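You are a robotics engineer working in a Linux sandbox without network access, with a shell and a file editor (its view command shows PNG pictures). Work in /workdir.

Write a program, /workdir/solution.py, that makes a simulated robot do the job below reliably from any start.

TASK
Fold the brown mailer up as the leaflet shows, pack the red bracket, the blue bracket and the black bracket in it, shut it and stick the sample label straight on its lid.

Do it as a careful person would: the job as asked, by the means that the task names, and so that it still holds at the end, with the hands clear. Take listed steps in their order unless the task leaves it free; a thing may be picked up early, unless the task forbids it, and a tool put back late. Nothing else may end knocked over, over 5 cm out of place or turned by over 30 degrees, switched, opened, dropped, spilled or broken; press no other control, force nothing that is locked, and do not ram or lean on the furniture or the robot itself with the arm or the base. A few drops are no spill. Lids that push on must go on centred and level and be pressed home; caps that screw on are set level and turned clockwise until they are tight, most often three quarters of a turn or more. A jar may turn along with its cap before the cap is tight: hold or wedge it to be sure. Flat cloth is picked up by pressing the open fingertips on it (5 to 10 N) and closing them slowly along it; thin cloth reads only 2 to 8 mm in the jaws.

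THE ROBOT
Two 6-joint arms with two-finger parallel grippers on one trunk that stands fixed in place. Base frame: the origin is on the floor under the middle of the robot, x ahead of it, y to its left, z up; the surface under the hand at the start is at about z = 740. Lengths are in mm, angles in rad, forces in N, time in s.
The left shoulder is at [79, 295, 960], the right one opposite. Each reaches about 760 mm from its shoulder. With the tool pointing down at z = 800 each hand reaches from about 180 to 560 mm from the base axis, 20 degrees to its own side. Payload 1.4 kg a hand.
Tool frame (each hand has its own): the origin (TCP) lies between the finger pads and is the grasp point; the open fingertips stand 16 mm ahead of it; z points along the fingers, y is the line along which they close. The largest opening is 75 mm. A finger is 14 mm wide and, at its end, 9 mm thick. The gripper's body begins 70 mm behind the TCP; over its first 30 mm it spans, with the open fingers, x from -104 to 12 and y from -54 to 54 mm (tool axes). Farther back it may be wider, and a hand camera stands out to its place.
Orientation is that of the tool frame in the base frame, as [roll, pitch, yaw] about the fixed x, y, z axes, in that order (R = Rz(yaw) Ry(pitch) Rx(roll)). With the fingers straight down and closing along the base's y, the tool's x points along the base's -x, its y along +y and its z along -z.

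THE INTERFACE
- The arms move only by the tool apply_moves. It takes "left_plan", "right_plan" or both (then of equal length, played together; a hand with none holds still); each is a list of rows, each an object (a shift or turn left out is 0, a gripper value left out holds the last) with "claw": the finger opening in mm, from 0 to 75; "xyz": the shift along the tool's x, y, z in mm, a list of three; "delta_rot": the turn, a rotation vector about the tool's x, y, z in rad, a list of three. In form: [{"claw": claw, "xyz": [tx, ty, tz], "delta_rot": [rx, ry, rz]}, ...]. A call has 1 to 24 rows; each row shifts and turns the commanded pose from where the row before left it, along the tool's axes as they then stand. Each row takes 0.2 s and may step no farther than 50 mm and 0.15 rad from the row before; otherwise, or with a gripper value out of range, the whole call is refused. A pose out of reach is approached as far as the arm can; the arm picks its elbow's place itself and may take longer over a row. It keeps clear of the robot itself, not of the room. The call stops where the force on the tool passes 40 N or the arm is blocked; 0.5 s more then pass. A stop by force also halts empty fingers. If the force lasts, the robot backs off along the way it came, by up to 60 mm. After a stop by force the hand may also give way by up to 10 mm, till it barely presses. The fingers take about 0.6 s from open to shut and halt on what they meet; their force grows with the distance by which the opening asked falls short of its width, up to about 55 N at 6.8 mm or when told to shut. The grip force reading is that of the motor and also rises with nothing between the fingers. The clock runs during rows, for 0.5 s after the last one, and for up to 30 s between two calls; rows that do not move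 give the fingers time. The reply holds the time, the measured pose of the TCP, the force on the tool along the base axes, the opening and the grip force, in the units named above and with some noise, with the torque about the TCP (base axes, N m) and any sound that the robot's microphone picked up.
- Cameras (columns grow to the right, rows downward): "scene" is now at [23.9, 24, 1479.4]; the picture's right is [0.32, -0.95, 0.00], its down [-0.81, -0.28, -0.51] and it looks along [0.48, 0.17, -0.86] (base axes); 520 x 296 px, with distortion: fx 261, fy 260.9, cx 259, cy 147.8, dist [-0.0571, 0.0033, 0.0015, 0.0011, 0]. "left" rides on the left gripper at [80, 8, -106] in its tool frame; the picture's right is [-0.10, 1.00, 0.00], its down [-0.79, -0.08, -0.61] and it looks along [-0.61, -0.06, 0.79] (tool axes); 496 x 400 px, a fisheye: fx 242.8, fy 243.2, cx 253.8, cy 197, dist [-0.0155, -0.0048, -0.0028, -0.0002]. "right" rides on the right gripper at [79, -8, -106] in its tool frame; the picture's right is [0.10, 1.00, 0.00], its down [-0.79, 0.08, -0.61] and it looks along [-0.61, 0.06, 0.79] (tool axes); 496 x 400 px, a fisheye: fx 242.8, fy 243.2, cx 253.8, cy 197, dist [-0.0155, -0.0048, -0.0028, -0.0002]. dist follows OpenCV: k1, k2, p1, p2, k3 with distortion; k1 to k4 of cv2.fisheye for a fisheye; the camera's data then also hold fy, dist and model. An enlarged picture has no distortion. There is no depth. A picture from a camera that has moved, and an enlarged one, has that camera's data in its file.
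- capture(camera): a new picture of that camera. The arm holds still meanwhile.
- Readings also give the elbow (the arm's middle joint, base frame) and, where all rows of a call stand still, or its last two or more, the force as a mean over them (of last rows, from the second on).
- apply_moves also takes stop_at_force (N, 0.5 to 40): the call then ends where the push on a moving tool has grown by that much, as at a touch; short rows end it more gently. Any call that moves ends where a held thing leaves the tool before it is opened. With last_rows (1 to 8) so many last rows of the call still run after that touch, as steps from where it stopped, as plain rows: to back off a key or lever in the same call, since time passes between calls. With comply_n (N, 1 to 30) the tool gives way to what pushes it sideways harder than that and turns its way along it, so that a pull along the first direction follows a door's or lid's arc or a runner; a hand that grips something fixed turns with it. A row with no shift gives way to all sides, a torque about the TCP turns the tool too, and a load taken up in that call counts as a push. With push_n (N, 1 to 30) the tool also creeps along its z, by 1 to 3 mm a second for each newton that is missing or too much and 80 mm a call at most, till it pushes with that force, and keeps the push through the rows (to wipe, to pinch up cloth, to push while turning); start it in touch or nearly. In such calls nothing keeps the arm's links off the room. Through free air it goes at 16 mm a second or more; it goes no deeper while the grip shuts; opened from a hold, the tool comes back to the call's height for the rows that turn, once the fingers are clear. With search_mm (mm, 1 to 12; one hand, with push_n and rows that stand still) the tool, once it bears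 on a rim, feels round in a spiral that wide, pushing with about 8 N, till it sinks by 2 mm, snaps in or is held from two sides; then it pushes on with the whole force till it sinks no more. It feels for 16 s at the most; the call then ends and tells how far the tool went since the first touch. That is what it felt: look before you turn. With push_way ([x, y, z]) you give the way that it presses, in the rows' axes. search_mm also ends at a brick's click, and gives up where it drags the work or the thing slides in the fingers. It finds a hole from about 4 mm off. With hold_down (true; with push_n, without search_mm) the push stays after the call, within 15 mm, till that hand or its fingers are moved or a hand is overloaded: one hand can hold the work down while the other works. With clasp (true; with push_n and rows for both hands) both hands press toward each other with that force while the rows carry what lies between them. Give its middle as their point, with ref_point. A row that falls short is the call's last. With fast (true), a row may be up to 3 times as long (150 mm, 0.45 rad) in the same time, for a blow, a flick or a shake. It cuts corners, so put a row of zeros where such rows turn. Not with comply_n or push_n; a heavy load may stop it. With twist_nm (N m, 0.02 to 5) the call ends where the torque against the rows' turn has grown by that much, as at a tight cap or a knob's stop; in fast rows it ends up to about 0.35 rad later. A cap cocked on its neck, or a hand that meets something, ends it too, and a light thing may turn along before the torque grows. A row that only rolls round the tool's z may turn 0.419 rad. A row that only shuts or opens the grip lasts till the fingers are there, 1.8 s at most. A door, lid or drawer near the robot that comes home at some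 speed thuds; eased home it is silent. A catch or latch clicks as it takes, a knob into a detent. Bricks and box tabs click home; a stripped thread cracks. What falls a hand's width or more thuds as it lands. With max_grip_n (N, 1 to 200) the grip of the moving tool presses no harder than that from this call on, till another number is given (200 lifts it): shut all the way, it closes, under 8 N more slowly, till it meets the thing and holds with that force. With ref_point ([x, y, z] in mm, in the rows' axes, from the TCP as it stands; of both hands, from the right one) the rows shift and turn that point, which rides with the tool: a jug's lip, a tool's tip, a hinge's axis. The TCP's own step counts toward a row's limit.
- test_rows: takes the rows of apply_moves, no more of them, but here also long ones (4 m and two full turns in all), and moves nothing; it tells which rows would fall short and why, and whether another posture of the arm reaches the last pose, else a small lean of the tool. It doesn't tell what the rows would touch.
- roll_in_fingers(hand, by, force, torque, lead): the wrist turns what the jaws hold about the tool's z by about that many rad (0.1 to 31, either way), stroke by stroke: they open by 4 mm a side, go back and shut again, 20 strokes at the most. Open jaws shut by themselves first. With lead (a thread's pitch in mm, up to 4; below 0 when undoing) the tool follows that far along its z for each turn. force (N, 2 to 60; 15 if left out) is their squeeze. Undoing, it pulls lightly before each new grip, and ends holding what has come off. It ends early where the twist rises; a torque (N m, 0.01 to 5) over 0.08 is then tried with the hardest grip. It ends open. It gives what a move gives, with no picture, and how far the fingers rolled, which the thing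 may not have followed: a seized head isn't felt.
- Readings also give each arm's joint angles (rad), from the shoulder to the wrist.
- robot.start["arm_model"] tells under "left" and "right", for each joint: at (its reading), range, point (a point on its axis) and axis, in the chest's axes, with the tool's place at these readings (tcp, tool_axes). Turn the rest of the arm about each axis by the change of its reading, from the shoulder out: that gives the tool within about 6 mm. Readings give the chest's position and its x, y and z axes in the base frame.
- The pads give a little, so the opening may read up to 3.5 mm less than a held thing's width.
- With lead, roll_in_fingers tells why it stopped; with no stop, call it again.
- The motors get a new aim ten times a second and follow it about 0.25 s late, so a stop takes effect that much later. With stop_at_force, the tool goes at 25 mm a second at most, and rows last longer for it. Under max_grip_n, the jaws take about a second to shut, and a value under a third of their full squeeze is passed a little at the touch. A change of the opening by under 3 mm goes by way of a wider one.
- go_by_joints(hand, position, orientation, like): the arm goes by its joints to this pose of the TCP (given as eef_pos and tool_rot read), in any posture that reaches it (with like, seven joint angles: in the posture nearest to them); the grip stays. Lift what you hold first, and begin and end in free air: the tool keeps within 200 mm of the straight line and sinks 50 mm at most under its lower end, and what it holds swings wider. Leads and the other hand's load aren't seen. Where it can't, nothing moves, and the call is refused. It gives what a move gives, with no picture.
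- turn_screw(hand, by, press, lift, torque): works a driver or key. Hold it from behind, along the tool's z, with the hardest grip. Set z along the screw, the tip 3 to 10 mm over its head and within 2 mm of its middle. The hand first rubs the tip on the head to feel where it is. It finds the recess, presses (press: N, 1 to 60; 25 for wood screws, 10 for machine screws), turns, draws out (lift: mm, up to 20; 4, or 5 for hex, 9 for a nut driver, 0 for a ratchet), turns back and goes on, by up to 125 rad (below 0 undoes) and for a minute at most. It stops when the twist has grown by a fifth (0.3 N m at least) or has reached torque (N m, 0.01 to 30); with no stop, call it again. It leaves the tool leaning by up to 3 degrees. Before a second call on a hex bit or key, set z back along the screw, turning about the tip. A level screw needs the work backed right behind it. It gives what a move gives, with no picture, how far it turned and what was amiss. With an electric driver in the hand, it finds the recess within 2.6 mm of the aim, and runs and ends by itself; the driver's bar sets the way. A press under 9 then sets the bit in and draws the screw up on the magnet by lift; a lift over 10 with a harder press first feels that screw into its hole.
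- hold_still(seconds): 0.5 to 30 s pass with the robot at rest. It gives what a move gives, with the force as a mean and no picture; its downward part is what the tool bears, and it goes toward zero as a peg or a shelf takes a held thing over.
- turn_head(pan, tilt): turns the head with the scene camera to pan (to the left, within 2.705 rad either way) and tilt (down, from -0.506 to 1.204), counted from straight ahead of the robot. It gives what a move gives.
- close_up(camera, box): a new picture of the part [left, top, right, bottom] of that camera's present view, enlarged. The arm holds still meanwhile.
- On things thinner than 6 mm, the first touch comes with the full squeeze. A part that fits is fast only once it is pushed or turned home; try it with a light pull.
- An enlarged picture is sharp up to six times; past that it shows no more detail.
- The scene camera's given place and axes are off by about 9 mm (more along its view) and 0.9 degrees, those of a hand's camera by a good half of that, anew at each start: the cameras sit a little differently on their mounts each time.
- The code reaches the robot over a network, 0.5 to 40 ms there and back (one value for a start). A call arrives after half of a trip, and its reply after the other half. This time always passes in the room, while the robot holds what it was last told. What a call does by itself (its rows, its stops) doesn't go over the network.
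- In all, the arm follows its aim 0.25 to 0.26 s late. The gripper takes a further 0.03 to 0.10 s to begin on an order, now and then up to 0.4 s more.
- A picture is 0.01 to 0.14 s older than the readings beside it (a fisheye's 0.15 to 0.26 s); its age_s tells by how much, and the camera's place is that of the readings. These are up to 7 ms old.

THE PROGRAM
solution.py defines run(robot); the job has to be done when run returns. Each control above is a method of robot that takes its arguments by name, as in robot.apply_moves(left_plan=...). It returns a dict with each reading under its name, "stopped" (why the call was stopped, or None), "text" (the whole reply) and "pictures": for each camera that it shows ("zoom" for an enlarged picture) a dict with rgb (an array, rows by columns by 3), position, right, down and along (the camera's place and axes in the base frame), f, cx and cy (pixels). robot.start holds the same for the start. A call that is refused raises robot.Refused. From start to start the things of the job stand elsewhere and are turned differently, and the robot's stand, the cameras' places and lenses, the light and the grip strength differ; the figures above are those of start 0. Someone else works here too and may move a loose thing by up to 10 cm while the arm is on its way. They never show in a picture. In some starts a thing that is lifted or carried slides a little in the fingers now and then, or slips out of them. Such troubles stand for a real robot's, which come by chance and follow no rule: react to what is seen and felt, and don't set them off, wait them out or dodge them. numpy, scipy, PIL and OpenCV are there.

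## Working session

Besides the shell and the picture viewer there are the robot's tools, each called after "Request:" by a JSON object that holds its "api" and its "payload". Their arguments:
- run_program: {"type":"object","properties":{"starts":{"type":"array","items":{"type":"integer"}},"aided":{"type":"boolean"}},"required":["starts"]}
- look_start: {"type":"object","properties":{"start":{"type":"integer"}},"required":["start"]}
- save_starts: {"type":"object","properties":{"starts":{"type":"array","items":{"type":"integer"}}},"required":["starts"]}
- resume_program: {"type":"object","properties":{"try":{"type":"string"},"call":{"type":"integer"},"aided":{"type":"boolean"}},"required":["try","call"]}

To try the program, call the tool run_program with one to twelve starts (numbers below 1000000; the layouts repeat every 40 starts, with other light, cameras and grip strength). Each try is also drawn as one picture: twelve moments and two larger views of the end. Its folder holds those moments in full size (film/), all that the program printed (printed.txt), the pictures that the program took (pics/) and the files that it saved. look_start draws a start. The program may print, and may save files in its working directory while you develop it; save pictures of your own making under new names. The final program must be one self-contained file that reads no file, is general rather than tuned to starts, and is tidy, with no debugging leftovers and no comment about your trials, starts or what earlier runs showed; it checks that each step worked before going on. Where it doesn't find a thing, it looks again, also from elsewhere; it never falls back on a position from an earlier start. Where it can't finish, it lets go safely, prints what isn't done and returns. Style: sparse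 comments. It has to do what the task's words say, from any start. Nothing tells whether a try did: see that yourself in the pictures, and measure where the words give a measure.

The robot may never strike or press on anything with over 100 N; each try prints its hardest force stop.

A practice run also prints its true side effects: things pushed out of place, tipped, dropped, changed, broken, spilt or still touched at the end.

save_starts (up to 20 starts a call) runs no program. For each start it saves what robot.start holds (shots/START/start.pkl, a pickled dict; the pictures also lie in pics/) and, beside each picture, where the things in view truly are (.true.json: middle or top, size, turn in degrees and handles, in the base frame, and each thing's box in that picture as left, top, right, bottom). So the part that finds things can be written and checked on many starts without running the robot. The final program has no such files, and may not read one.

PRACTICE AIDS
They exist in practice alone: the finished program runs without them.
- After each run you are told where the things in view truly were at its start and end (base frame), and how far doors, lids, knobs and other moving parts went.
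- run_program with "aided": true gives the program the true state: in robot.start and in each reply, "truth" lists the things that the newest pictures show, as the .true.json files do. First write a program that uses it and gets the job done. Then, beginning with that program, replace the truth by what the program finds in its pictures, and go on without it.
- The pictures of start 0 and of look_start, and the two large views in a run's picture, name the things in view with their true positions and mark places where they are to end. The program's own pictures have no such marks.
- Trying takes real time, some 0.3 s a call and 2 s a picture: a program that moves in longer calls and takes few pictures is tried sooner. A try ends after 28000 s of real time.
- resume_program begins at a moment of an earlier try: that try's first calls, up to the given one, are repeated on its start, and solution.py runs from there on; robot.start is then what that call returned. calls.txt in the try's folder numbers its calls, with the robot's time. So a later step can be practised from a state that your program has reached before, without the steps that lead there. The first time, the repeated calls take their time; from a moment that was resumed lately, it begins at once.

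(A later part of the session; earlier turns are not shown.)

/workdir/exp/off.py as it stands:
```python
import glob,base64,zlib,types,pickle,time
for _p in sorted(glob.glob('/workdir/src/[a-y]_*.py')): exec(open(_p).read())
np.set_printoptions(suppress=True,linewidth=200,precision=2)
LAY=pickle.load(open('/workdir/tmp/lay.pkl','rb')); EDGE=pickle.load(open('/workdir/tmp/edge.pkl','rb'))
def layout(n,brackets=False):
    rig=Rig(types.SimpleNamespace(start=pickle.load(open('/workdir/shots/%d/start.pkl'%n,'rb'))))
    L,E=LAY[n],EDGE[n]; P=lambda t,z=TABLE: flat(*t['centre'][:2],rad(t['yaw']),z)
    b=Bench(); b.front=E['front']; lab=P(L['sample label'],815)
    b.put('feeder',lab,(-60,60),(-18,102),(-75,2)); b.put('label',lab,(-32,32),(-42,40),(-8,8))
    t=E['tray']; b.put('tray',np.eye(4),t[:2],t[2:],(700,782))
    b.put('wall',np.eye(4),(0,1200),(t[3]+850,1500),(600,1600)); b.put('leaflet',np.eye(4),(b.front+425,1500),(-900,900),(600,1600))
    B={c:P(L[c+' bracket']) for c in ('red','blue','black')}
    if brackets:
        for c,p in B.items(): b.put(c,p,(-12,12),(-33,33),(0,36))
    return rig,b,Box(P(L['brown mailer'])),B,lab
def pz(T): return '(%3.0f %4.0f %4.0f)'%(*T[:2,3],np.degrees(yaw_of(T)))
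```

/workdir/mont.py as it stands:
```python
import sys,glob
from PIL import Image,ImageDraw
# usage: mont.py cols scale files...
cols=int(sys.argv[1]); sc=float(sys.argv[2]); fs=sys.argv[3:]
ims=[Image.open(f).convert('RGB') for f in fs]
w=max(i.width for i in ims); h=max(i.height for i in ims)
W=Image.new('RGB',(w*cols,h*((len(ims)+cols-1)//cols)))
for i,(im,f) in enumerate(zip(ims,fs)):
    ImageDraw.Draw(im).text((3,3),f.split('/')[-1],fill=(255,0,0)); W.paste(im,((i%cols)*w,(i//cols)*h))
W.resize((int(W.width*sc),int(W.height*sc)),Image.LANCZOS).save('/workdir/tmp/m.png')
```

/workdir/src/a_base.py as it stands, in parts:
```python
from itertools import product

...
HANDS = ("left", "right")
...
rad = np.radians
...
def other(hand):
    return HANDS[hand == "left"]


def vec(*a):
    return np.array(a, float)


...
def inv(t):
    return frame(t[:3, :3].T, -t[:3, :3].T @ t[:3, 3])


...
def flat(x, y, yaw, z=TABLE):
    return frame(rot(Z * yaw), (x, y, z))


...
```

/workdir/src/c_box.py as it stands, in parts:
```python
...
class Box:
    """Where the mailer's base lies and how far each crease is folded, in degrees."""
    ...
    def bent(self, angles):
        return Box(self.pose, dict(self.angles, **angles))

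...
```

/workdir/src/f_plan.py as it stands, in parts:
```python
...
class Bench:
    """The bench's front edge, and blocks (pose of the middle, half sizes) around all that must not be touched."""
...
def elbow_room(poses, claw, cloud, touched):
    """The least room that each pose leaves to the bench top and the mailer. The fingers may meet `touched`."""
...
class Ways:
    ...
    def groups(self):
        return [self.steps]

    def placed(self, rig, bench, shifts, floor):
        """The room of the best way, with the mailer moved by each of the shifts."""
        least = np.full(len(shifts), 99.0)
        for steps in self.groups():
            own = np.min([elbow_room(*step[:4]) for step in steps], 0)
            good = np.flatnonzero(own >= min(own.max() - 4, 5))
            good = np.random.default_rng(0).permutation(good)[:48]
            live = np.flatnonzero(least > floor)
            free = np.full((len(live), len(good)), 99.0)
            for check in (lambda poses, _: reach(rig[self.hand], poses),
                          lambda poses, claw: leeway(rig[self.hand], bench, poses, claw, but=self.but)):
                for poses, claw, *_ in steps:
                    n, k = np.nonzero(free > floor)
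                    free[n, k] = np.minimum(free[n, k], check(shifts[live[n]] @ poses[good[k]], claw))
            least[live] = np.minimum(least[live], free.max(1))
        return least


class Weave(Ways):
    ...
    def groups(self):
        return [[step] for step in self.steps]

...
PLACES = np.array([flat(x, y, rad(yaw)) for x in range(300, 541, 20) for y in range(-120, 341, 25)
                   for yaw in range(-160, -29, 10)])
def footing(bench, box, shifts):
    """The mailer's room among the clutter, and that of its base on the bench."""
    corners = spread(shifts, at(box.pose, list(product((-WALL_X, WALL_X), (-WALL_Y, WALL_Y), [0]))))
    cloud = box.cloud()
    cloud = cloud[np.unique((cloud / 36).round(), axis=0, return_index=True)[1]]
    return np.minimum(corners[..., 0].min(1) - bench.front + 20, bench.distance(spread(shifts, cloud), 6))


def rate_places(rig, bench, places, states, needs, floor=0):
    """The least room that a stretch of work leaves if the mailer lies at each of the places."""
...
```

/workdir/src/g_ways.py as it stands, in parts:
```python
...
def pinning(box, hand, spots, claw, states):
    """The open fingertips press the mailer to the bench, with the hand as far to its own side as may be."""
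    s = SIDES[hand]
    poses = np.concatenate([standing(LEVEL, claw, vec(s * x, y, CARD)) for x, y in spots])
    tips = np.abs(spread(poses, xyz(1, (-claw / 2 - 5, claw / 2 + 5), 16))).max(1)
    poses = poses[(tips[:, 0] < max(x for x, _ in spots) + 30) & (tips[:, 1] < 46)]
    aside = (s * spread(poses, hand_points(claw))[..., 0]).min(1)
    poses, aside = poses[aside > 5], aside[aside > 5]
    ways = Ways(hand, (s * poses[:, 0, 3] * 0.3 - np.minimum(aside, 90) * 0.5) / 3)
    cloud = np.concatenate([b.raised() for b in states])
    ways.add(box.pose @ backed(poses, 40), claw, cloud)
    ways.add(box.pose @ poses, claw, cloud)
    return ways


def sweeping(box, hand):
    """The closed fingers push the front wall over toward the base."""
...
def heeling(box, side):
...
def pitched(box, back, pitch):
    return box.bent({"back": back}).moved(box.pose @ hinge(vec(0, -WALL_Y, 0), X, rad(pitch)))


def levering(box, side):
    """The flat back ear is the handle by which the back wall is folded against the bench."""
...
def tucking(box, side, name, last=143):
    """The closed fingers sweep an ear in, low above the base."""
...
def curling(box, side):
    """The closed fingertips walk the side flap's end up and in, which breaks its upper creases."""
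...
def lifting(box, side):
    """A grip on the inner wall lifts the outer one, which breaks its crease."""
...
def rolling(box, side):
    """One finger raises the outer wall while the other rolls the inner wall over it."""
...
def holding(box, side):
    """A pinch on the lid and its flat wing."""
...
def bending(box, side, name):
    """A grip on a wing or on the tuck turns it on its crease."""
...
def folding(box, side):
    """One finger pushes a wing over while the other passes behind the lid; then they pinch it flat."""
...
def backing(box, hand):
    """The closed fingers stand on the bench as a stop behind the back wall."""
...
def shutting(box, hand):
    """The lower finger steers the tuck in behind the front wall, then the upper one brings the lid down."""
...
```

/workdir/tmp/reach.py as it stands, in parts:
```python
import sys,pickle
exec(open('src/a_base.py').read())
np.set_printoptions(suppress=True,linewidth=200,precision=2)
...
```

```bash
cd /workdir && cat exp/e20.py exp/e21.py exp/e59.py exp/e60.py; cat old/src_v1/f_plan.py | sed -n '/def travel/,$p'
```

```text
def run(robot):
    g,e=load_state(robot); box=Box(e['box']); A=g['left']
    name='front'; L=57.7
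    def st(tag,look=False):
        nonlocal box
        T=inv(H)@A.pose
        print('  %-7s'%tag,'A',at(T,(1,sgn*(A.width/2+9),16))[::2],'B',at(T,(1,-sgn*A.width/2,16))[::2],A.width,g.last['left_grip_force'],(H[:3,:3].T@A.force)[::2],end=' ')
        if look:
            box=truth_box(g,box,['left']); print(brief(box), 'hinge %.1f'%at(inv(H),box.crease(name)[:3,3])[0],end='')
        print()
    def go(way,**o): return g.play({'left':[(A.order(p),c) for p,c in way]},**o)
    for stage in range(2):
        H=box.crease(name)@frame(p=(0,-30,0)); out=np.degrees(yaw_of(H))
        R0=attitude(out-90); sgn=-np.sign((H[:3,:3].T@R0[:,1])[0])
        def P(psi,press,w,D): return tip_at(rot(H[:3,1]*-rad(psi))@R0,at(H,(-D,0,MID-press)),vec(1,sgn*(w/2+9),16))
        phi0=box.angles[name]; press=52; D=22
        edge=lambda p,D: vec(D+L*np.cos(p)+1.5*np.sin(p),L*np.sin(p)-1.5*np.cos(p)-1.5)
        top=max(p for p in range(0,56,2) if A.reaches(P(p,0,70,D)) and A.reaches(P(p,press,70,D)))
        print('stage',stage,'phi0',phi0,'top',top)
        lean=-2 if phi0<5 else 0
        e0=edge(rad(phi0),D); w0=e0[0]-9; s=max(e0[1],0); wo=min(75,w0+8)
        g.move(left=[(P(lean,-60,wo,D),wo),P(lean,-10,wo,D)]); g.move(step=5,left=P(lean,press,wo,D),rest=1); st('down')
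        claw=w0-5; g.grip(left=claw,rest=1); st('shut',True)
        last=lean
        for psi1 in range(6,top+1,4):
            if g.last['left_grip_force']<10 : claw=min(claw,A.width-4); g.grip(left=claw); st('step')
            way=[(P(psi,press+psi/3,A.width+4,D),claw) for psi in np.linspace(last,psi1,3)[1:]]; last=psi1
            go(way+way[-1:]); st('roll %d'%psi1,True)
            if box.angles[name]<psi1-3: break
        g.call('hold_still',seconds=6); st('held',True)
        psi=psi1
        go([(P(psi,p,A.width+4,D),claw) for p in (40,20)])
        g.grip(left=75,rest=1); g.move(left=[P(psi,-15,75,D),P(psi/2,-50,75,D)]); st('free',True)
        save_state(g,'a%d'%stage,box=box.pose,angles=box.angles)
def run(robot):
    g,e=load_state(robot); box=Box(e['box'],e.get('angles')); A=g['left']
    name='front'; L=57.7
    def st(tag,look=False):
        nonlocal box
        T=inv(H)@A.pose
        print('  %-7s'%tag,'A',at(T,(1,sgn*(A.width/2+9),16))[::2],'B',at(T,(1,-sgn*A.width/2,16))[::2],A.width,g.last['left_grip_force'],(H[:3,:3].T@A.force)[::2],end=' ')
        if look:
            box=truth_box(g,box,['left']); print(brief(box), 'hinge %.1f'%at(inv(H),box.crease(name)[:3,3])[0],end='')
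        print()
    def go(way,**o): return g.play({'left':[(A.order(p),c) for p,c in way]},**o)
    for stage in range(4):
        H=box.crease(name)@frame(p=(0,-30,0)); out=np.degrees(yaw_of(H))
        R0=attitude(out-90); sgn=-np.sign((H[:3,:3].T@R0[:,1])[0])
        def P(psi,press,w,D): return tip_at(rot(H[:3,1]*-rad(psi))@R0,at(H,(-D,0,MID-press)),vec(1,sgn*(w/2+9),16))
        phi0=box.angles[name]; press=40; D=22
        edge=lambda p,D: vec(D+L*np.cos(p)+1.5*np.sin(p),L*np.sin(p)-1.5*np.cos(p)-1.5)
        top=max(p for p in range(0,56,2) if A.reaches(P(p,0,70,D)) and A.reaches(P(p,press,70,D)))
        print('stage',stage,'phi0',phi0,'top',top)
        lean=-1 if phi0<5 else 3
        e0=edge(rad(phi0),D); w0=e0[0]-9; s=max(e0[1],0); wo=min(75,w0+8)
        g.move(left=[(P(lean,-60,wo,D),wo),P(lean,-10,wo,D)]); g.move(step=5,left=P(lean,press,wo,D),rest=1); st('down')
        if phi0>22:
            for w in (w0-6,w0-14,w0-24):
                go([(P(lean,press*.8,w+2,D),w)]*2); st('clamp',True)
                if g.last['left_grip_force']>8: break
            else:
                for w in (28,18,10): go([(P(0,press*.5,w,D-3),w)]*2)
                go([(P(0,0,3,12),0)]*3); st('clamped',True)
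                save_state(g,'clamped',box=box.pose,angles=box.angles); return
            w0=A.width+4
        claw=w0-5; g.grip(left=claw,rest=1); st('shut',True)
        last=lean
        for psi1 in range(6,top+1,4):
            if g.last['left_grip_force']<8 : claw=min(claw,A.width-4); g.grip(left=claw); st('step')
            way=[(P(psi,press+psi/3,A.width+4,D),claw) for psi in np.linspace(last,psi1,3)[1:]]; last=psi1
            go(way+way[-1:]); st('roll %d'%psi1,True)
            if box.angles[name]<psi1-3: break
        g.call('hold_still',seconds=6); st('held',True)
        psi=psi1
        go([(P(psi,p,A.width+4,D),claw) for p in (20,)])
        g.grip(left=75,rest=1); g.move(left=[P(psi,-15,75,D),P(psi/2,-50,75,D)]); st('free',True)
        save_state(g,'a%d'%stage,box=box.pose,angles=box.angles)
FL=flat(616,-164,rad(-74),815)
def solid(F,xs,ys,zs,step=12):
    p=np.array([(x,y,z) for x in np.linspace(*xs,int(np.ptp(xs)/step)+2) for y in np.linspace(*ys,int(np.ptp(ys)/step)+2) for z in zs]); return at(F,p)
CL=np.r_[solid(FL,(-60,60),(-16,102),(0,)),solid(FL,(-30,30),(-40,-16),(0,12)),solid(FL,(-60,60),(-16,-15),(-20,-40,-60))]
_lee=leeway; _trav=travel; USE=[True]
def leeway(g,h,P,claw,cloud,touched=None,mate=None): return _lee(g,h,P,claw,np.r_[cloud,CL] if USE[0] else cloud,touched,mate)
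def travel(g,h,P,claw,cloud): return _trav(g,h,P,claw,np.r_[cloud,CL])
def lab(g,tag,L,top=60):
    g.look('scene',zoom_box(g,at(L,np.array([[x,y,z] for x in(-70,70) for y in(-80,60) for z in (0,top)]))))
    print(tag,g.ncalls,g['right'].width,[ (t['centre'],t['yaw'],t['tilt'],t['size']) for t in g.truth if 'sample' in t['name']])
def run(robot):
    d=Dev(robot); g=d.g; box=d.box; y=box.pose[:3,1]
    do_backstop(d,'right'); P=g['right'].aim
    g.move(step=4,rest=1,right=[(P,0,0*Z),shifted(P,Z*3),shifted(P,Z*3-y*12),shifted(P,-y*12),(shifted(P,-y*12),0,-12*Z)]); d.st('stop',('scene',),'right')
    do_push2(d,"left",25); d.st('off',('left','scene')); home(g,'left',d.box.cloud())
    unpin(g,'right'); g.move(right=shifted(g['right'].aim,Z*60)); home(g,'right',d.box.cloud()); d.st('home'); d.save('shut')
    A=g['right']; L=FL
    P=np.array([L@tip_at(attitude(90+c,90,65),vec(0,-26,0)) for c in (90,270)]); k=np.argmax(slack(A,P)); P=P[k]; G=inv(L)@P
    travel(g,'right',backed(P,50),30,d.box.cloud()); g.move(step=8,rest=1,right=P); g.settle('right'); g.move(rest=1,right=P)
    g.grip(rest=2,right=0); g.move(step=5,rest=1,right=[shifted(P,Z*15-L[:3,1]*10),shifted(P,Z*70-L[:3,1]*40)]); lab(g,'away',L); d.save('label')
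    T=d.box.pose@flat(20,0,0,61); Q=np.array([T@tip_at(attitude(90+c,90,t),vec(0,-26,10)) for t in (45,55,65) for c in (90,270)]); print(slack(A,Q))
FL=flat(616,-164,rad(-74),815)
def solid(F,xs,ys,zs,step=12):
    p=np.array([(x,y,z) for x in np.linspace(*xs,int(np.ptp(xs)/step)+2) for y in np.linspace(*ys,int(np.ptp(ys)/step)+2) for z in zs]); return at(F,p)
CL=np.r_[solid(FL,(-60,60),(-16,102),(0,)),solid(FL,(-30,30),(-40,-16),(0,12)),solid(FL,(-60,60),(-16,-15),(-20,-40,-60))]
_lee=leeway; _trav=travel; USE=[True]
def leeway(g,h,P,claw,cloud,touched=None,mate=None): return _lee(g,h,P,claw,np.r_[cloud,CL] if USE[0] else cloud,touched,mate)
def travel(g,h,P,claw,cloud): return _trav(g,h,P,claw,np.r_[cloud,CL])
def lab(g,tag,L,top=60):
    g.look('scene',zoom_box(g,at(L,np.array([[x,y,z] for x in(-70,70) for y in(-80,60) for z in (0,top)]))))
    print(tag,g.ncalls,g['right'].width,[ (t['centre'],t['yaw'],t['tilt'],t['size']) for t in g.truth if 'sample' in t['name']])
def run(robot):
    d=Dev(robot); g=d.g; box=d.box; A=g['right']
    T=box.pose@flat(20,0,0,59); R=attitude(0,90,55); Q=T@tip_at(R,vec(0,-26,8))
    travel(g,'right',shifted(Q,Z*70),0,box.cloud()); lab(g,'above',T); g.move(step=5,rest=2,right=shifted(Q,Z*1)); lab(g,'down',T)
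    P=T@standing(LEVEL,0,vec(0,24,0)); free=np.minimum(leeway(g,'left',P,0,box.cloud(['front']),None,posture(A)),leeway(g,'left',frame(p=Z*30)@P,0,box.cloud(['front']),None,posture(A)))
    other_=at(A.pose,hand_corners(0)); free=np.minimum(free,rooms(P,0,other_)[0]); k=np.argmax(np.minimum(free,15)+P[:,2,2]*-5); P=P[k]; print(free[k]); tell(box,[P])
    travel(g,'left',shifted(P,Z*30),0,box.cloud()); g.move(step=5,rest=3,left=[P,(P,0,-Z*6)]); lab(g,'pinned',T); d.save('pinned')
    g.move(step=3,rest=2,right=(shifted(Q,Z*1+T[:3,:3]@R[:,1]*np.sign(R[2,1])*6),14)); lab(g,'open',T)
    g.move(step=4,rest=2,right=shifted(A.aim,-T[:3,1]*12)); lab(g,'back',T); g.look('right')
    g.move(step=4,rest=2,right=shifted(A.aim,-T[:3,1]*25)); lab(g,'back2',T); g.look('right')
    g.move(step=20,right=backed(A.aim,60)); home(g,'right',box.cloud())
    g.move(step=5,rest=1,left=[(P,0,0*Z),shifted(P,Z*40)]); lab(g,'free',T); g.look('left'); d.save('laid')
    for y in (0,-18,-36,-54):
        S=shifted(P,T[:3,1]*y); g.move(step=8,rest=2,left=[shifted(S,Z*18),S,(S,0,-Z*5)]); g.move(step=8,left=[(S,0,0*Z),shifted(S,Z*18)])
    g.move(left=shifted(S,Z*70)); g.look('left'); home(g,'left',box.cloud()); lab(g,'done',T); d.st('end')
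def travel(rig, hand, goal, claw, cloud):
    """Takes a hand through free air, over what is in its way."""
    arm, mate = rig[hand], rig[other(hand)]
    corners, others = hand_corners(max(claw, arm.claw)), balls(mate, mate.pose)
    best = None
    for up, down in ((0, 0), (50, 50), (110, 50), (50, 110), (110, 110), (170, 170), (240, 240)):
        stations = [arm.solve(arm.aim), lifted(arm, arm.aim, up), lifted(arm, goal, down), arm.solve(goal)]
        poses = between(arm, stations if up else stations[::3])
        gaps = np.array([min(room(p, max(claw, arm.claw), cloud), room(p, claw, cloud),
                             at(p, corners)[:, 2].min() - TABLE) for p in poses])
        gaps = np.minimum(gaps, apart(balls(arm, np.array(poses)), others))
        ends = np.minimum(np.arange(len(poses)) + 1, np.arange(len(poses))[::-1])
        score = (gaps - np.minimum(ends * 6, 25)).min()
        if best is None or score > best[0]:
            best = score, poses
        if score > 0:
            break
    rig.move(step=45, turn=0.14, rest=1, **{hand: [(p, claw) for p in best[1]]})
    rig.settle(hand)
```

View /workdir/tmp/lay0.png

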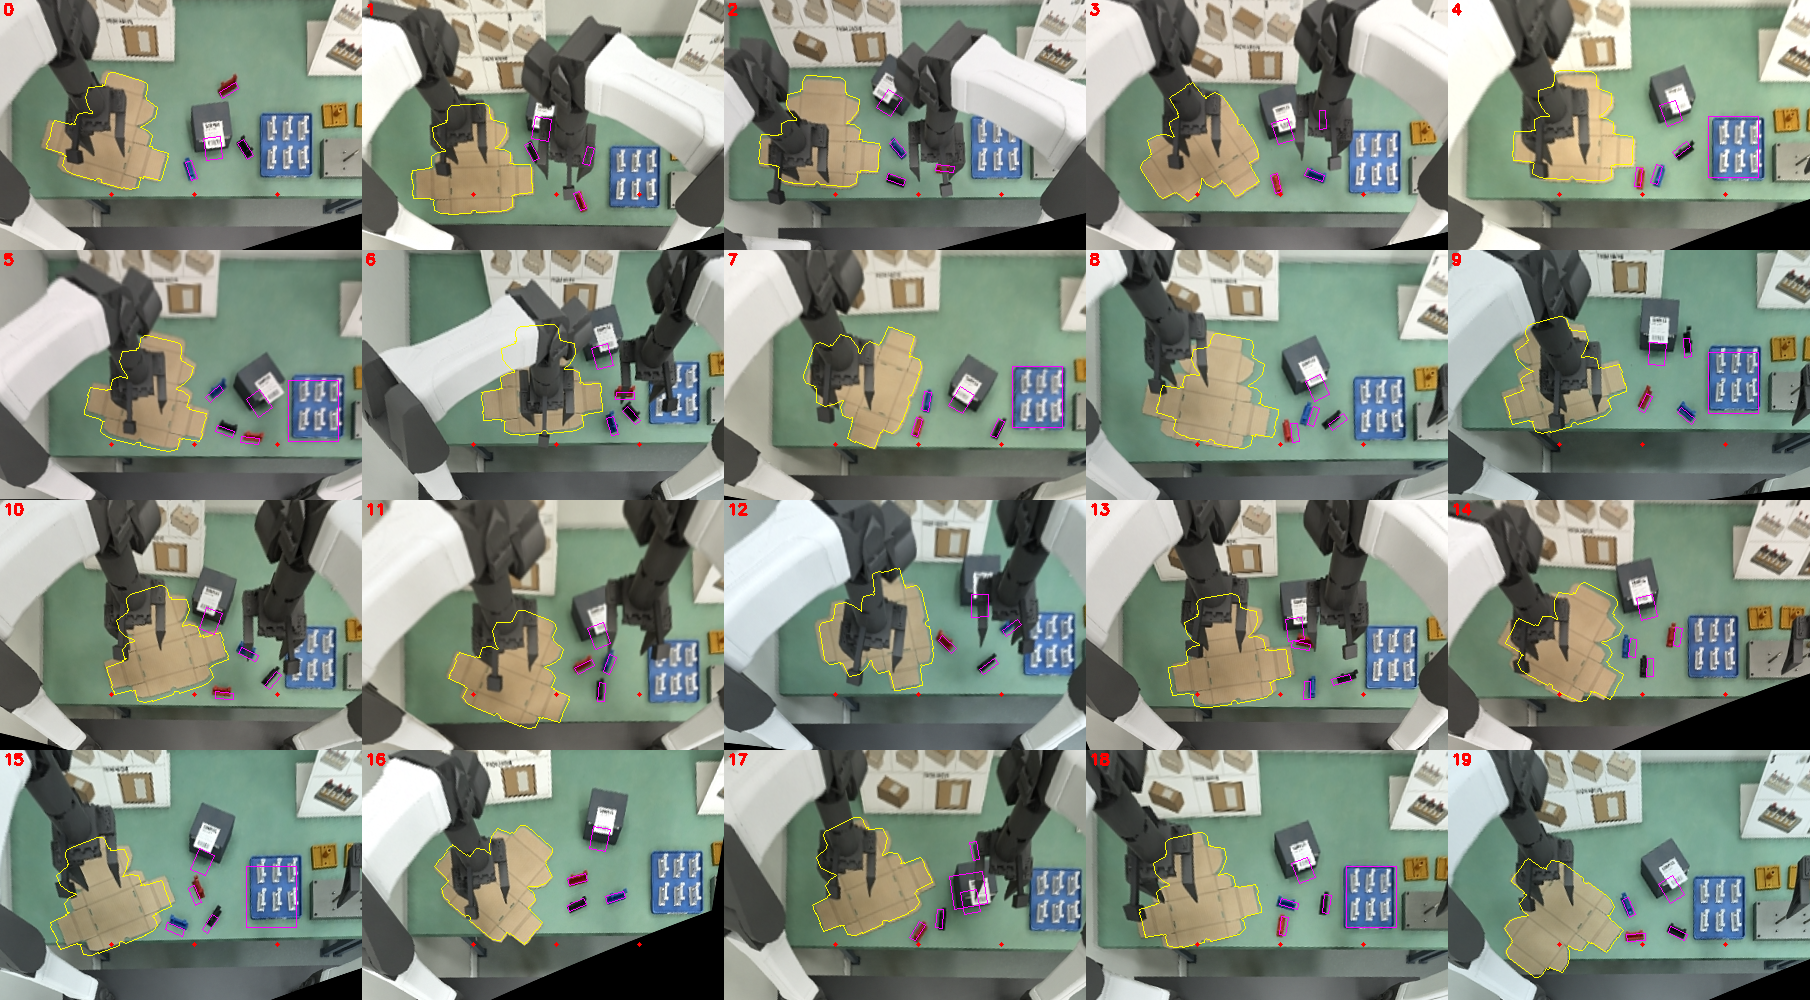

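```bash
cd /workdir && python3 - <<'E'
import re
s=open('src/g_ways.py').read()
s=s.replace("""    poses, aside = poses[aside > 5], aside[aside > 5]
""","""    poses, aside = poses[aside > -40], aside[aside > -40]
""")
open('src/g_ways.py','w').write(s)
s=open('src/f_plan.py').read()
s=s.replace("""        least = np.full(len(shifts), 99.0)
        for steps in self.groups():
            own = np.min([elbow_room(*step[:4]) for step in steps], 0)
            good = np.flatnonzero(own >= min(own.max() - 4, 5))
            good = np.random.default_rng(0).permutation(good)[:48]
            live""","""        least = np.full(len(shifts), 99.0)
        for steps, good in zip(self.groups(), self.sample):
            live""")
s=s.replace("""    def placed(self""","""    @cached_property
    def sample(self):
        \"\"\"Some of the ways that keep clear of the mailer itself.\"\"\"
        owns = [np.min([elbow_room(*step[:4]) for step in steps], 0) for steps in self.groups()]
        return [np.random.default_rng(0).permutation(np.flatnonzero(own >= min(own.max() - 4, 5)))[:48] for own in owns]

    def placed(self""")
open('src/f_plan.py','w').write(s)
s=open('src/a_base.py').read()
s=s.replace("from itertools import product","from functools import cached_property\nfrom itertools import product")
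open('src/a_base.py','w').write(s)
E
cat > tmp/p2.py <<'E'
exec(open('/workdir/exp/off.py').read())
import sys
B0=Box(flat(420,100,rad(-90)))
W=B0.bent({'front':84,'back':84})
def closed(b,side): return b.bent({side+k:v for k,v in ((' outer',90),(' top',79),(' inner',100),(' front ear',90),(' back ear',90))})
T=closed(closed(W,'left'),'right')
def front_set(h):
    b=B0.bent({'front':52})
    return [b],[pinning(b,other(h),[(x,y) for x in (65,110,150) for y in (-10,20)],50,[b.bent({'front':a}) for a in (90,147)]),sweeping(b,h)]
def back_wall(side):
    b=B0.bent({'front':84})
    return [b,pitched(b,90,15),pitched(b,148,0)],[levering(b,side),heeling(b,side)]
def a_side(b,side):
    e=b.bent({side+' front ear':86,side+' back ear':86})
    return [b],[rolling(e,side),lifting(e,side),curling(e,side),pinning(b,other(side),[(x,y) for x in (30,45,58,70) for y in (-20,-5,10)],36,[b,e]),tucking(b,side,side+' front ear'),tucking(b.bent({side+' front ear':86}),side,side+' back ear')]
def lid(h):
    o=other(h); f=T.bent({o+' wing':103}); t=f.bent({'tuck':53}); last=folding(t.bent({h+' wing':35}),h); w=t.bent({h+' wing':172})
    return [T],[holding(T,h),bending(T,o,o+' wing'),folding(T.bent({o+' wing':35}),o),bending(T.bent({o+' wing':172}),h,'tuck'),bending(t,h,h+' wing'),last]
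L=T.bent({'lid':22,'tuck':53,'left wing':103,'right wing':103})
def shut(h): return [L],[shutting(L,h),backing(L,other(h))]
S={}
for h in HANDS:
    S['front'+h[0]]=front_set(h); S['back'+h[0]]=back_wall(h); S['side1'+h[0]]=a_side(W,h); S['side2'+h[0]]=a_side(closed(W,other(h)),h); S['lid'+h[0]]=lid(h); S['shut'+h[0]]=shut(h)
if __name__=='__main__':
  out={}
  for n in map(int,sys.argv[2:]):
    rig,b,box,B,lab=layout(n); line='%2d'%n; t=time.time()
    for k,(st,needs) in sorted(S.items()):
        f=rate_places(rig,b,PLACES,st,needs,-3); out[n,k]=f; j=f.argmax()
        line+=' %s %2.0f/%d'%(k,f[j],(f>5).sum())
    print(line,'%.0fs'%(time.time()-t),flush=True)
  pickle.dump(out,open('tmp/rate%s.pkl'%sys.argv[1],'wb'))
E
export OMP_NUM_THREADS=1 OPENBLAS_NUM_THREADS=1; (timeout 280 python3 tmp/p2.py a 6 0 > tmp/a.txt 2>&1 & timeout 280 python3 tmp/p2.py b 17 3 >tmp/b.txt 2>&1; wait); cat tmp/a.txt tmp/b.txt
```

```text
17 backl -3/0 backr 22/9 frontl 41/243 frontr 45/194 lidl  8/4 lidr 10/7 shutl 65/333 shutr 74/423 side1l 30/37 side1r 28/52 side2l 42/113 side2r 43/73 201s
```

```bash
cd /workdir && cat > tmp/p3.py <<'E'
exec(open('/workdir/tmp/p2.py').read().split("if __name__")[0])
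rig,b,box,B,lab=layout(6); b=Bench(); out={}
for k,(st,needs) in sorted(S.items()):
    if k[-1]!=sys.argv[1]: continue
    t=time.time(); f=rate_places(rig,b,PLACES,st,needs,0); out[k]=f; ok=PLACES[f>5]
    print(k,'%.0f'%f.max(),pz(PLACES[f.argmax()]),len(ok),'%.0fs'%(time.time()-t))
    F=f.reshape(13,19,14).max(2)
    for x in range(0,13,2): print('  x%d'%(300+20*x),' '.join('%2.0f'%v if v>0 else ' .' for v in F[x,::-1]))
pickle.dump(out,open('tmp/free%s.pkl'%sys.argv[1],'wb'))
E
export OMP_NUM_THREADS=1 OPENBLAS_NUM_THREADS=1; (timeout 400 python3 tmp/p3.py l > tmp/a.txt 2>&1 & timeout 400 python3 tmp/p3.py r >tmp/b.txt 2>&1; wait); echo "y=330..-120"; cat tmp/b.txt; grep -v '^  x' tmp/a.txt
```

```text
y=330..-120
backr 67 (540  205 -140) 238 0s
  x300  3  2  1  .  .  .  .  .  .  .  .  .  .  .  .  .  .  .  .
  x340  5  4  3  2  1  .  .  .  .  .  .  .  .  .  .  .  .  .  .
  x380 11 21 32 34 33 20  7  .  .  .  .  .  .  .  .  .  .  .  .
  x420 40 37 38 38 37 37 24 10  .  .  .  .  .  .  .  .  .  .  .
  x460 48 47 47 46 45 45 40 26 16  5  .  .  .  .  .  .  .  .  .
  x500 30 42 56 60 58 56 54 47 35 23 11  0  .  .  .  .  .  .  .
  x540  . 15 37 60 65 67 56 49 45 42 30 23 13  3  .  .  .  .  .
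frontr 99 (460 -120  -30) 2098 9s
  x300 24 26 32 32 36 31 26 23 23 22 24 30 36 37 46 50 50 50 53
  x340 12 30 38 46 52 57 54 51 50 50 51 57 63 64 64 66 69 74 79
  x380  5 25 28 44 61 59 71 74 73 75 77 78 80 85 88 93 90 88 87
  x420  .  4 20 39 44 51 67 65 79 94 91 95 89 94 96 92 91 94 90
  x460  .  . 10 19 31 51 66 71 80 77 93 89 90 92 95 99 99 99 99
  x500  .  .  .  1 18 34 43 62 79 92 96 98 99 99 99 99 99 99 99
  x540  .  .  .  .  3 12 17 34 51 67 80 94 99 99 99 99 99 99 99
lidr 11 (460  -20  -90) 22 1s
  x300  .  .  .  .  .  .  .  .  .  .  .  .  .  .  .  .  .  .  .
  x340  .  .  .  .  .  .  .  .  .  2  2  .  .  .  .  .  .  .  .
  x380  .  .  .  .  .  .  .  .  .  6 10  5  2  .  .  .  .  .  .
  x420  .  .  .  .  .  .  .  .  .  .  6  9  8  6  .  .  .  .  .
  x460  .  .  .  .  .  .  .  .  .  .  .  . 10  7 11  1  .  .  .
  x500  .  .  .  .  .  .  .  .  .  .  .  .  .  .  .  .  .  .  .
  x540  .  .  .  .  .  .  .  .  .  .  .  .  .  .  .  .  .  .  .
shutr 95 (460 -120  -30) 1203 13s
  x300 24 43 53 59 75 67 76 69 58 49 42 36 31 28 28 32 37 44 42
  x340 20 34 54 60 69 71 76 69 74 76 69 64 59 57 56 59 59 63 66
  x380 12 20 37 52 68 74 77 81 81 82 74 84 83 84 86 87 83 73 65
  x420  . 10 27 38 50 67 78 78 82 82 81 83 86 85 89 89 90 86 92
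  x460  .  .  9 18 35 46 65 79 80 78 82 82 84 85 88 89 90 92 95
  x500  .  .  .  7 14 25 40 55 73 78 79 80 83 83 89 89 88 89 92
  x540  .  .  .  .  1  7 19 30 47 62 77 78 81 84 81 83 88 89 90
side1r 76 (520  -70 -100) 582 9s
  x300  . 16 13  8  8  5  .  .  9 18 26 27 29 35 26 16  7  .  .
  x340  .  . 15 33 37 29 22 24 26 34 40 34 24 33 34 29 22 15  9
  x380  .  .  1 24 47 54 48 51 55 55 56 57 46 39 25 28 31 29 25
  x420  .  .  .  6 26 39 48 55 63 69 73 76 70 56 42 41 28 26 32
  x460  .  .  .  .  . 18 40 61 66 75 72 69 67 66 67 60 48 39 38
  x500  .  .  .  .  .  . 16 34 44 50 58 62 59 58 58 59 62 66 61
  x540  .  .  .  .  .  .  .  . 18 37 55 66 70 70 68 65 60 55 45
side2r 76 (420   55  -80) 578 10s
  x300  .  .  .  .  .  .  .  4  9 18 26 33 35 35 26 16  7  .  .
  x340  .  . 15 20 25 20 23 28 30 34 40 34 24 33 34 29 22 15  9
  x380  .  .  1 24 46 46 49 54 55 55 56 57 46 39 25 28 31 29 25
  x420  .  .  .  6 26 39 48 55 63 69 73 76 70 56 42 41 28 26 32
  x460  .  .  .  .  . 18 40 61 66 75 72 69 67 66 67 60 48 39 38
  x500  .  .  .  .  .  . 16 34 44 50 58 62 59 58 58 59 62 53 34
  x540  .  .  .  .  .  .  .  . 18 37 55 66 70 70 68 56 42 26 10
backl 44 (540 -120  -50) 30 0s
frontl 99 (400  230 -160) 2723 12s
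lidl 13 (400  -45 -100) 20 1s
shutl 99 (440  280 -160) 1481 16s
side1l 68 (520  -20  -80) 520 9s
side2l 68 (520  -20  -80) 475 8s
```

```bash
cd /workdir && cat > tmp/p4.py <<'E'
exec(open('/workdir/tmp/p2.py').read().split("if __name__")[0])
F={**pickle.load(open('tmp/freel.pkl','rb')),**pickle.load(open('tmp/freer.pkl','rb'))}
rng=np.random.default_rng(0)
for n in range(int(sys.argv[1]),40,2):
    rig,b,box,B,lab=layout(n); line='%2d lab%s fr%d'%(n,pz(lab),b.front)
    for k in ('backr','lidl','lidr','side1l','side1r','side2l','side2r','frontl','shutl'):
        st,needs=S[k]; P=PLACES[F[k]>(3 if k[:3] in('bac','lid') else 20)]
        P=P[footing(b,st[0],P@inv(st[0].pose))>0]; P=P[rng.permutation(len(P))[:150 if k[:3] in('bac','lid') else 40]]
        f=rate_places(rig,b,P,st,needs,-3) if len(P) else vec(-9)
        line+=' %s %2.0f/%-2d'%(k,max(f.max(),-9),(f>5).sum())
    print(line,flush=True)
E
export OMP_NUM_THREADS=1 OPENBLAS_NUM_THREADS=1; (timeout 560 python3 tmp/p4.py 0 > tmp/a.txt 2>&1 & timeout 560 python3 tmp/p4.py 1 >tmp/b.txt 2>&1; wait); cat tmp/b.txt tmp/a.txt | sort -n
```

```text
 0 lab(463  -66  -83) fr290 backr 12/1  lidl -9/0  lidr  6/1  side1l 23/9  side1r -2/0  side2l 31/31 side2r -2/0  frontl 38/31 shutl 58/20
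 1 lab(534   54 -100) fr190 backr -9/0  lidl -7/0  lidr  2/0  side1l  9/3  side1r 28/14 side2l 22/4  side2r 24/11 frontl 37/31 shutl 65/22
 2 lab(627  105 -123) fr285 backr 13/8  lidl 13/16 lidr 11/22 side1l 45/39 side1r 49/27 side2l 44/26 side2r 50/31 frontl 35/32 shutl 68/27
 3 lab(525   -8  -73) fr240 backr  5/0  lidl  9/3  lidr 10/3  side1l 30/23 side1r 22/8  side2l 28/20 side2r 18/5  frontl 29/27 shutl 63/22
 4 lab(590 -102  -70) fr285 backr 27/50 lidl 13/18 lidr  9/13 side1l 48/38 side1r 32/6  side2l 48/38 side2r 21/5  frontl 53/37 shutl 68/27
 5 lab(445 -232  -55) fr255 backr 19/15 lidl  7/6  lidr 11/11 side1l 36/23 side1r 42/16 side2l 39/29 side2r 47/20 frontl 55/30 shutl 70/23
 6 lab(614 -165  -74) fr295 backr 28/73 lidl 13/18 lidr 11/14 side1l 55/30 side1r 48/23 side2l 55/32 side2r 39/17 frontl 56/32 shutl 93/33
 7 lab(458 -154 -122) fr290 backr 27/21 lidl  9/3  lidr 10/10 side1l 32/16 side1r 38/11 side2l 49/26 side2r 30/10 frontl 49/29 shutl 60/18
 8 lab(502 -132  -65) fr245 backr 19/8  lidl  9/4  lidr  9/3  side1l 44/33 side1r 30/9  side2l 36/37 side2r 25/9  frontl 49/34 shutl 69/24
 9 lab(625  -52  -94) fr355 backr 37/33 lidl 11/12 lidr 11/12 side1l 56/37 side1r 29/20 side2l 49/35 side2r 32/20 frontl 48/35 shutl 45/26
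10 lab(563  -57 -110) fr260 backr 13/12 lidl 13/14 lidr  9/9  side1l 42/25 side1r 28/10 side2l 42/29 side2r 26/9  frontl 40/30 shutl 66/23
11 lab(509 -153  -70) fr200 backr -9/0  lidl  2/0  lidr  2/0  side1l 19/8  side1r 34/12 side2l 24/11 side2r 33/6  frontl 51/30 shutl 46/22
12 lab(617 -220  -89) fr300 backr 33/71 lidl 13/16 lidr 11/9  side1l 47/28 side1r 48/26 side2l 63/31 side2r 53/23 frontl 48/30 shutl 94/28
13 lab(532  -51  -83) fr255 backr 12/4  lidl 11/8  lidr  7/3  side1l 40/29 side1r 21/5  side2l 36/27 side2r 26/9  frontl 31/30 shutl 49/23
14 lab(611  -14  -77) fr290 backr 23/23 lidl 11/10 lidr 11/22 side1l 45/35 side1r 30/18 side2l 55/33 side2r 27/16 frontl 40/22 shutl 74/26
15 lab(594  -27 -114) fr315 backr 27/26 lidl 13/14 lidr 11/17 side1l 43/38 side1r 23/12 side2l 48/36 side2r 20/13 frontl 48/33 shutl 58/24
16 lab(678 -155 -101) fr340 backr 51/126 lidl 11/16 lidr 11/17 side1l 55/32 side1r 58/32 side2l 57/38 side2r 43/33 frontl 52/35 shutl 93/37
17 lab(450 -186  -81) fr285 backr 22/9  lidl  8/4  lidr 10/7  side1l 29/10 side1r 28/12 side2l 30/22 side2r 43/14 frontl 34/25 shutl 60/13
18 lab(564  -81  -69) fr290 backr 27/23 lidl 13/13 lidr  9/6  side1l 47/33 side1r 30/2  side2l 44/32 side2r 13/3  frontl 50/35 shutl 83/23
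19 lab(495 -103  -57) fr250 backr 12/2  lidl  5/0  lidr  7/3  side1l 30/35 side1r 19/6  side2l 36/36 side2r 15/2  frontl 53/30 shutl 96/16
20 lab(480  -89 -117) fr205 backr  4/0  lidl -1/0  lidr  2/0  side1l 21/9  side1r 21/6  side2l 26/22 side2r 18/6  frontl 35/38 shutl 77/27
21 lab(522  -89  -62) fr250 backr 12/2  lidl 12/7  lidr  7/2  side1l 44/31 side1r 22/5  side2l 45/33 side2r 16/3  frontl 38/31 shutl 61/21
22 lab(561 -126  -76) fr235 backr 14/3  lidl 13/9  lidr  9/5  side1l 37/18 side1r 31/8  side2l 38/27 side2r 30/7  frontl 55/29 shutl 77/29
23 lab(437 -170  -75) fr200 backr -9/0  lidl -4/0  lidr  2/0  side1l 23/13 side1r 37/10 side2l 24/10 side2r 31/13 frontl 51/38 shutl 68/24
24 lab(666   19 -101) fr355 backr 35/18 lidl 12/11 lidr 12/13 side1l 56/38 side1r 30/32 side2l 46/37 side2r 44/30 frontl 34/33 shutl 78/24
25 lab(476 -219  -85) fr195 backr -9/0  lidl -3/0  lidr  2/0  side1l 18/4  side1r 41/17 side2l 21/6  side2r 43/17 frontl 56/31 shutl 58/24
26 lab(461 -158  -73) fr245 backr 20/8  lidl  5/1  lidr  9/7  side1l 36/28 side1r 36/16 side2l 38/26 side2r 26/10 frontl 47/36 shutl 63/20
27 lab(622  -44  -88) fr365 backr 32/24 lidl 11/9  lidr 11/10 side1l 52/33 side1r 20/9  side2l 47/34 side2r 22/11 frontl 46/30 shutl 57/22
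28 lab(620 -106  -74) fr320 backr 40/64 lidl 12/18 lidr 12/17 side1l 48/29 side1r 35/22 side2l 48/34 side2r 37/21 frontl 41/34 shutl 73/33
29 lab(568  -62  -81) fr270 backr 22/13 lidl 13/15 lidr 11/9  side1l 45/30 side1r 36/14 side2l 37/31 side2r 36/12 frontl 35/23 shutl 65/22
30 lab(497  -62 -115) fr245 backr 12/2  lidl  6/1  lidr  5/1  side1l 36/26 side1r 15/3  side2l 30/29 side2r 10/2  frontl 32/33 shutl 46/25
31 lab(439 -268  -82) fr225 backr  4/0  lidl 10/4  lidr  8/5  side1l 30/18 side1r 48/20 side2l 33/24 side2r 48/21 frontl 60/33 shutl 75/20
32 lab(598  -54  -85) fr365 backr 27/17 lidl 12/8  lidr 11/8  side1l 49/26 side1r 21/12 side2l 38/25 side2r 21/13 frontl 47/31 shutl 48/22
33 lab(423  -95  -97) fr240 backr  8/1  lidl -9/0  lidr 10/3  side1l 24/13 side1r 21/7  side2l 34/30 side2r 15/4  frontl 39/37 shutl 72/17
34 lab(534 -110 -104) fr295 backr 27/33 lidl 13/10 lidr  9/4  side1l 41/35 side1r 28/3  side2l 43/37 side2r 28/4  frontl 56/34 shutl 71/15
35 lab(588  -48  -97) fr280 backr 23/28 lidl 13/15 lidr 11/16 side1l 45/34 side1r 29/6  side2l 43/35 side2r 30/9  frontl 51/34 shutl 71/26
36 lab(601 -104  -82) fr355 backr 37/44 lidl 11/10 lidr  9/8  side1l 56/37 side1r 13/5  side2l 45/38 side2r 13/9  frontl 48/37 shutl 77/19
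37 lab(735   38 -102) fr415 backr 18/7  lidl  8/4  lidr  8/4  side1l 53/39 side1r 41/26 side2l 53/40 side2r 41/26 frontl 24/31 shutl 42/35
38 lab(572 -117  -94) fr250 backr 12/14 lidl 13/14 lidr  9/6  side1l 41/28 side1r 32/8  side2l 55/32 side2r 32/11 frontl 34/30 shutl 84/30
39 lab(441 -147  -70) fr200 backr -9/0  lidl -9/0  lidr  2/0  side1l 21/9  side1r 15/7  side2l 24/6  side2r 23/6  frontl 37/15 shutl 24/10
```

```bash
cd /workdir && python3 - <<'E'
import pickle
E=pickle.load(open('tmp/edge.pkl','rb'))
for n in (0,1,6,11,20,23,25,31,39,37): print(n,E[n])
E
python3 mont.py 3 1.2 $(for n in 1 11 20 23 25 39 31 6 37; do echo shots/$n/pics/*scene.png; done); python3 -c "
import json,glob
for t in json.load(open(glob.glob('shots/39/pics/*scene.true.json')[0]))['things']: print({k:v for k,v in t.items() if k in ('name','centre','size','yaw')}) if 'mailer' not in t['name'] else 0"
```

```text
0 {'front': np.float64(290.0), 'left': np.float64(645.0), 'tray': (np.float64(360.0), np.float64(580.0), np.float64(-415.0), np.float64(-235.0))}
1 {'front': np.float64(190.0), 'left': np.float64(665.0), 'tray': (np.float64(250.0), np.float64(465.0), np.float64(-365.0), np.float64(-190.0))}
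6 {'front': np.float64(295.0), 'left': np.float64(400.0), 'tray': (np.float64(370.0), np.float64(585.0), np.float64(-505.0), np.float64(-330.0))}
11 {'front': np.float64(200.0), 'left': np.float64(545.0), 'tray': (np.float64(270.0), np.float64(485.0), np.float64(-505.0), np.float64(-330.0))}
20 {'front': np.float64(205.0), 'left': np.float64(615.0), 'tray': (np.float64(275.0), np.float64(495.0), np.float64(-440.0), np.float64(-260.0))}
23 {'front': np.float64(200.0), 'left': np.float64(525.0), 'tray': (np.float64(270.0), np.float64(485.0), np.float64(-495.0), np.float64(-265.0))}
25 {'front': np.float64(195.0), 'left': np.float64(535.0), 'tray': (np.float64(265.0), np.float64(480.0), np.float64(-505.0), np.float64(-325.0))}
31 {'front': np.float64(225.0), 'left': np.float64(500.0), 'tray': (np.float64(290.0), np.float64(510.0), np.float64(-560.0), np.float64(-380.0))}
39 {'front': np.float64(200.0), 'left': np.float64(480.0), 'tray': (np.float64(265.0), np.float64(480.0), np.float64(-570.0), np.float64(-390.0))}
37 {'front': np.float64(415.0), 'left': np.float64(650.0), 'tray': (np.float64(485.0), np.float64(700.0), np.float64(-405.0), np.float64(-230.0))}
{'name': 'red bracket', 'centre': [350.0, -98.0, 758.0], 'size': [24.0, 66.0, 36.0], 'yaw': -72.0}
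{'name': 'blue bracket', 'centre': [530.0, -329.0, 758.0], 'size': [24.0, 66.0, 36.0], 'yaw': -54.0}
{'name': 'black bracket', 'centre': [242.0, -257.0, 758.0], 'size': [24.0, 66.0, 36.0], 'yaw': 156.0}
{'name': 'sample label', 'centre': [441.0, -147.0, 815.0], 'size': [60.0, 80.0, 0.0], 'yaw': -70.0}
{'name': 'label feeder', 'centre': [482.0, -133.0, 777.0], 'size': [120.0, 118.0, 75.0], 'yaw': -70.0}
{'name': 'pallet bracket', 'centre': [320.0, -423.0, 762.0], 'size': [24.0, 66.0, 36.0], 'yaw': -93.0}
```

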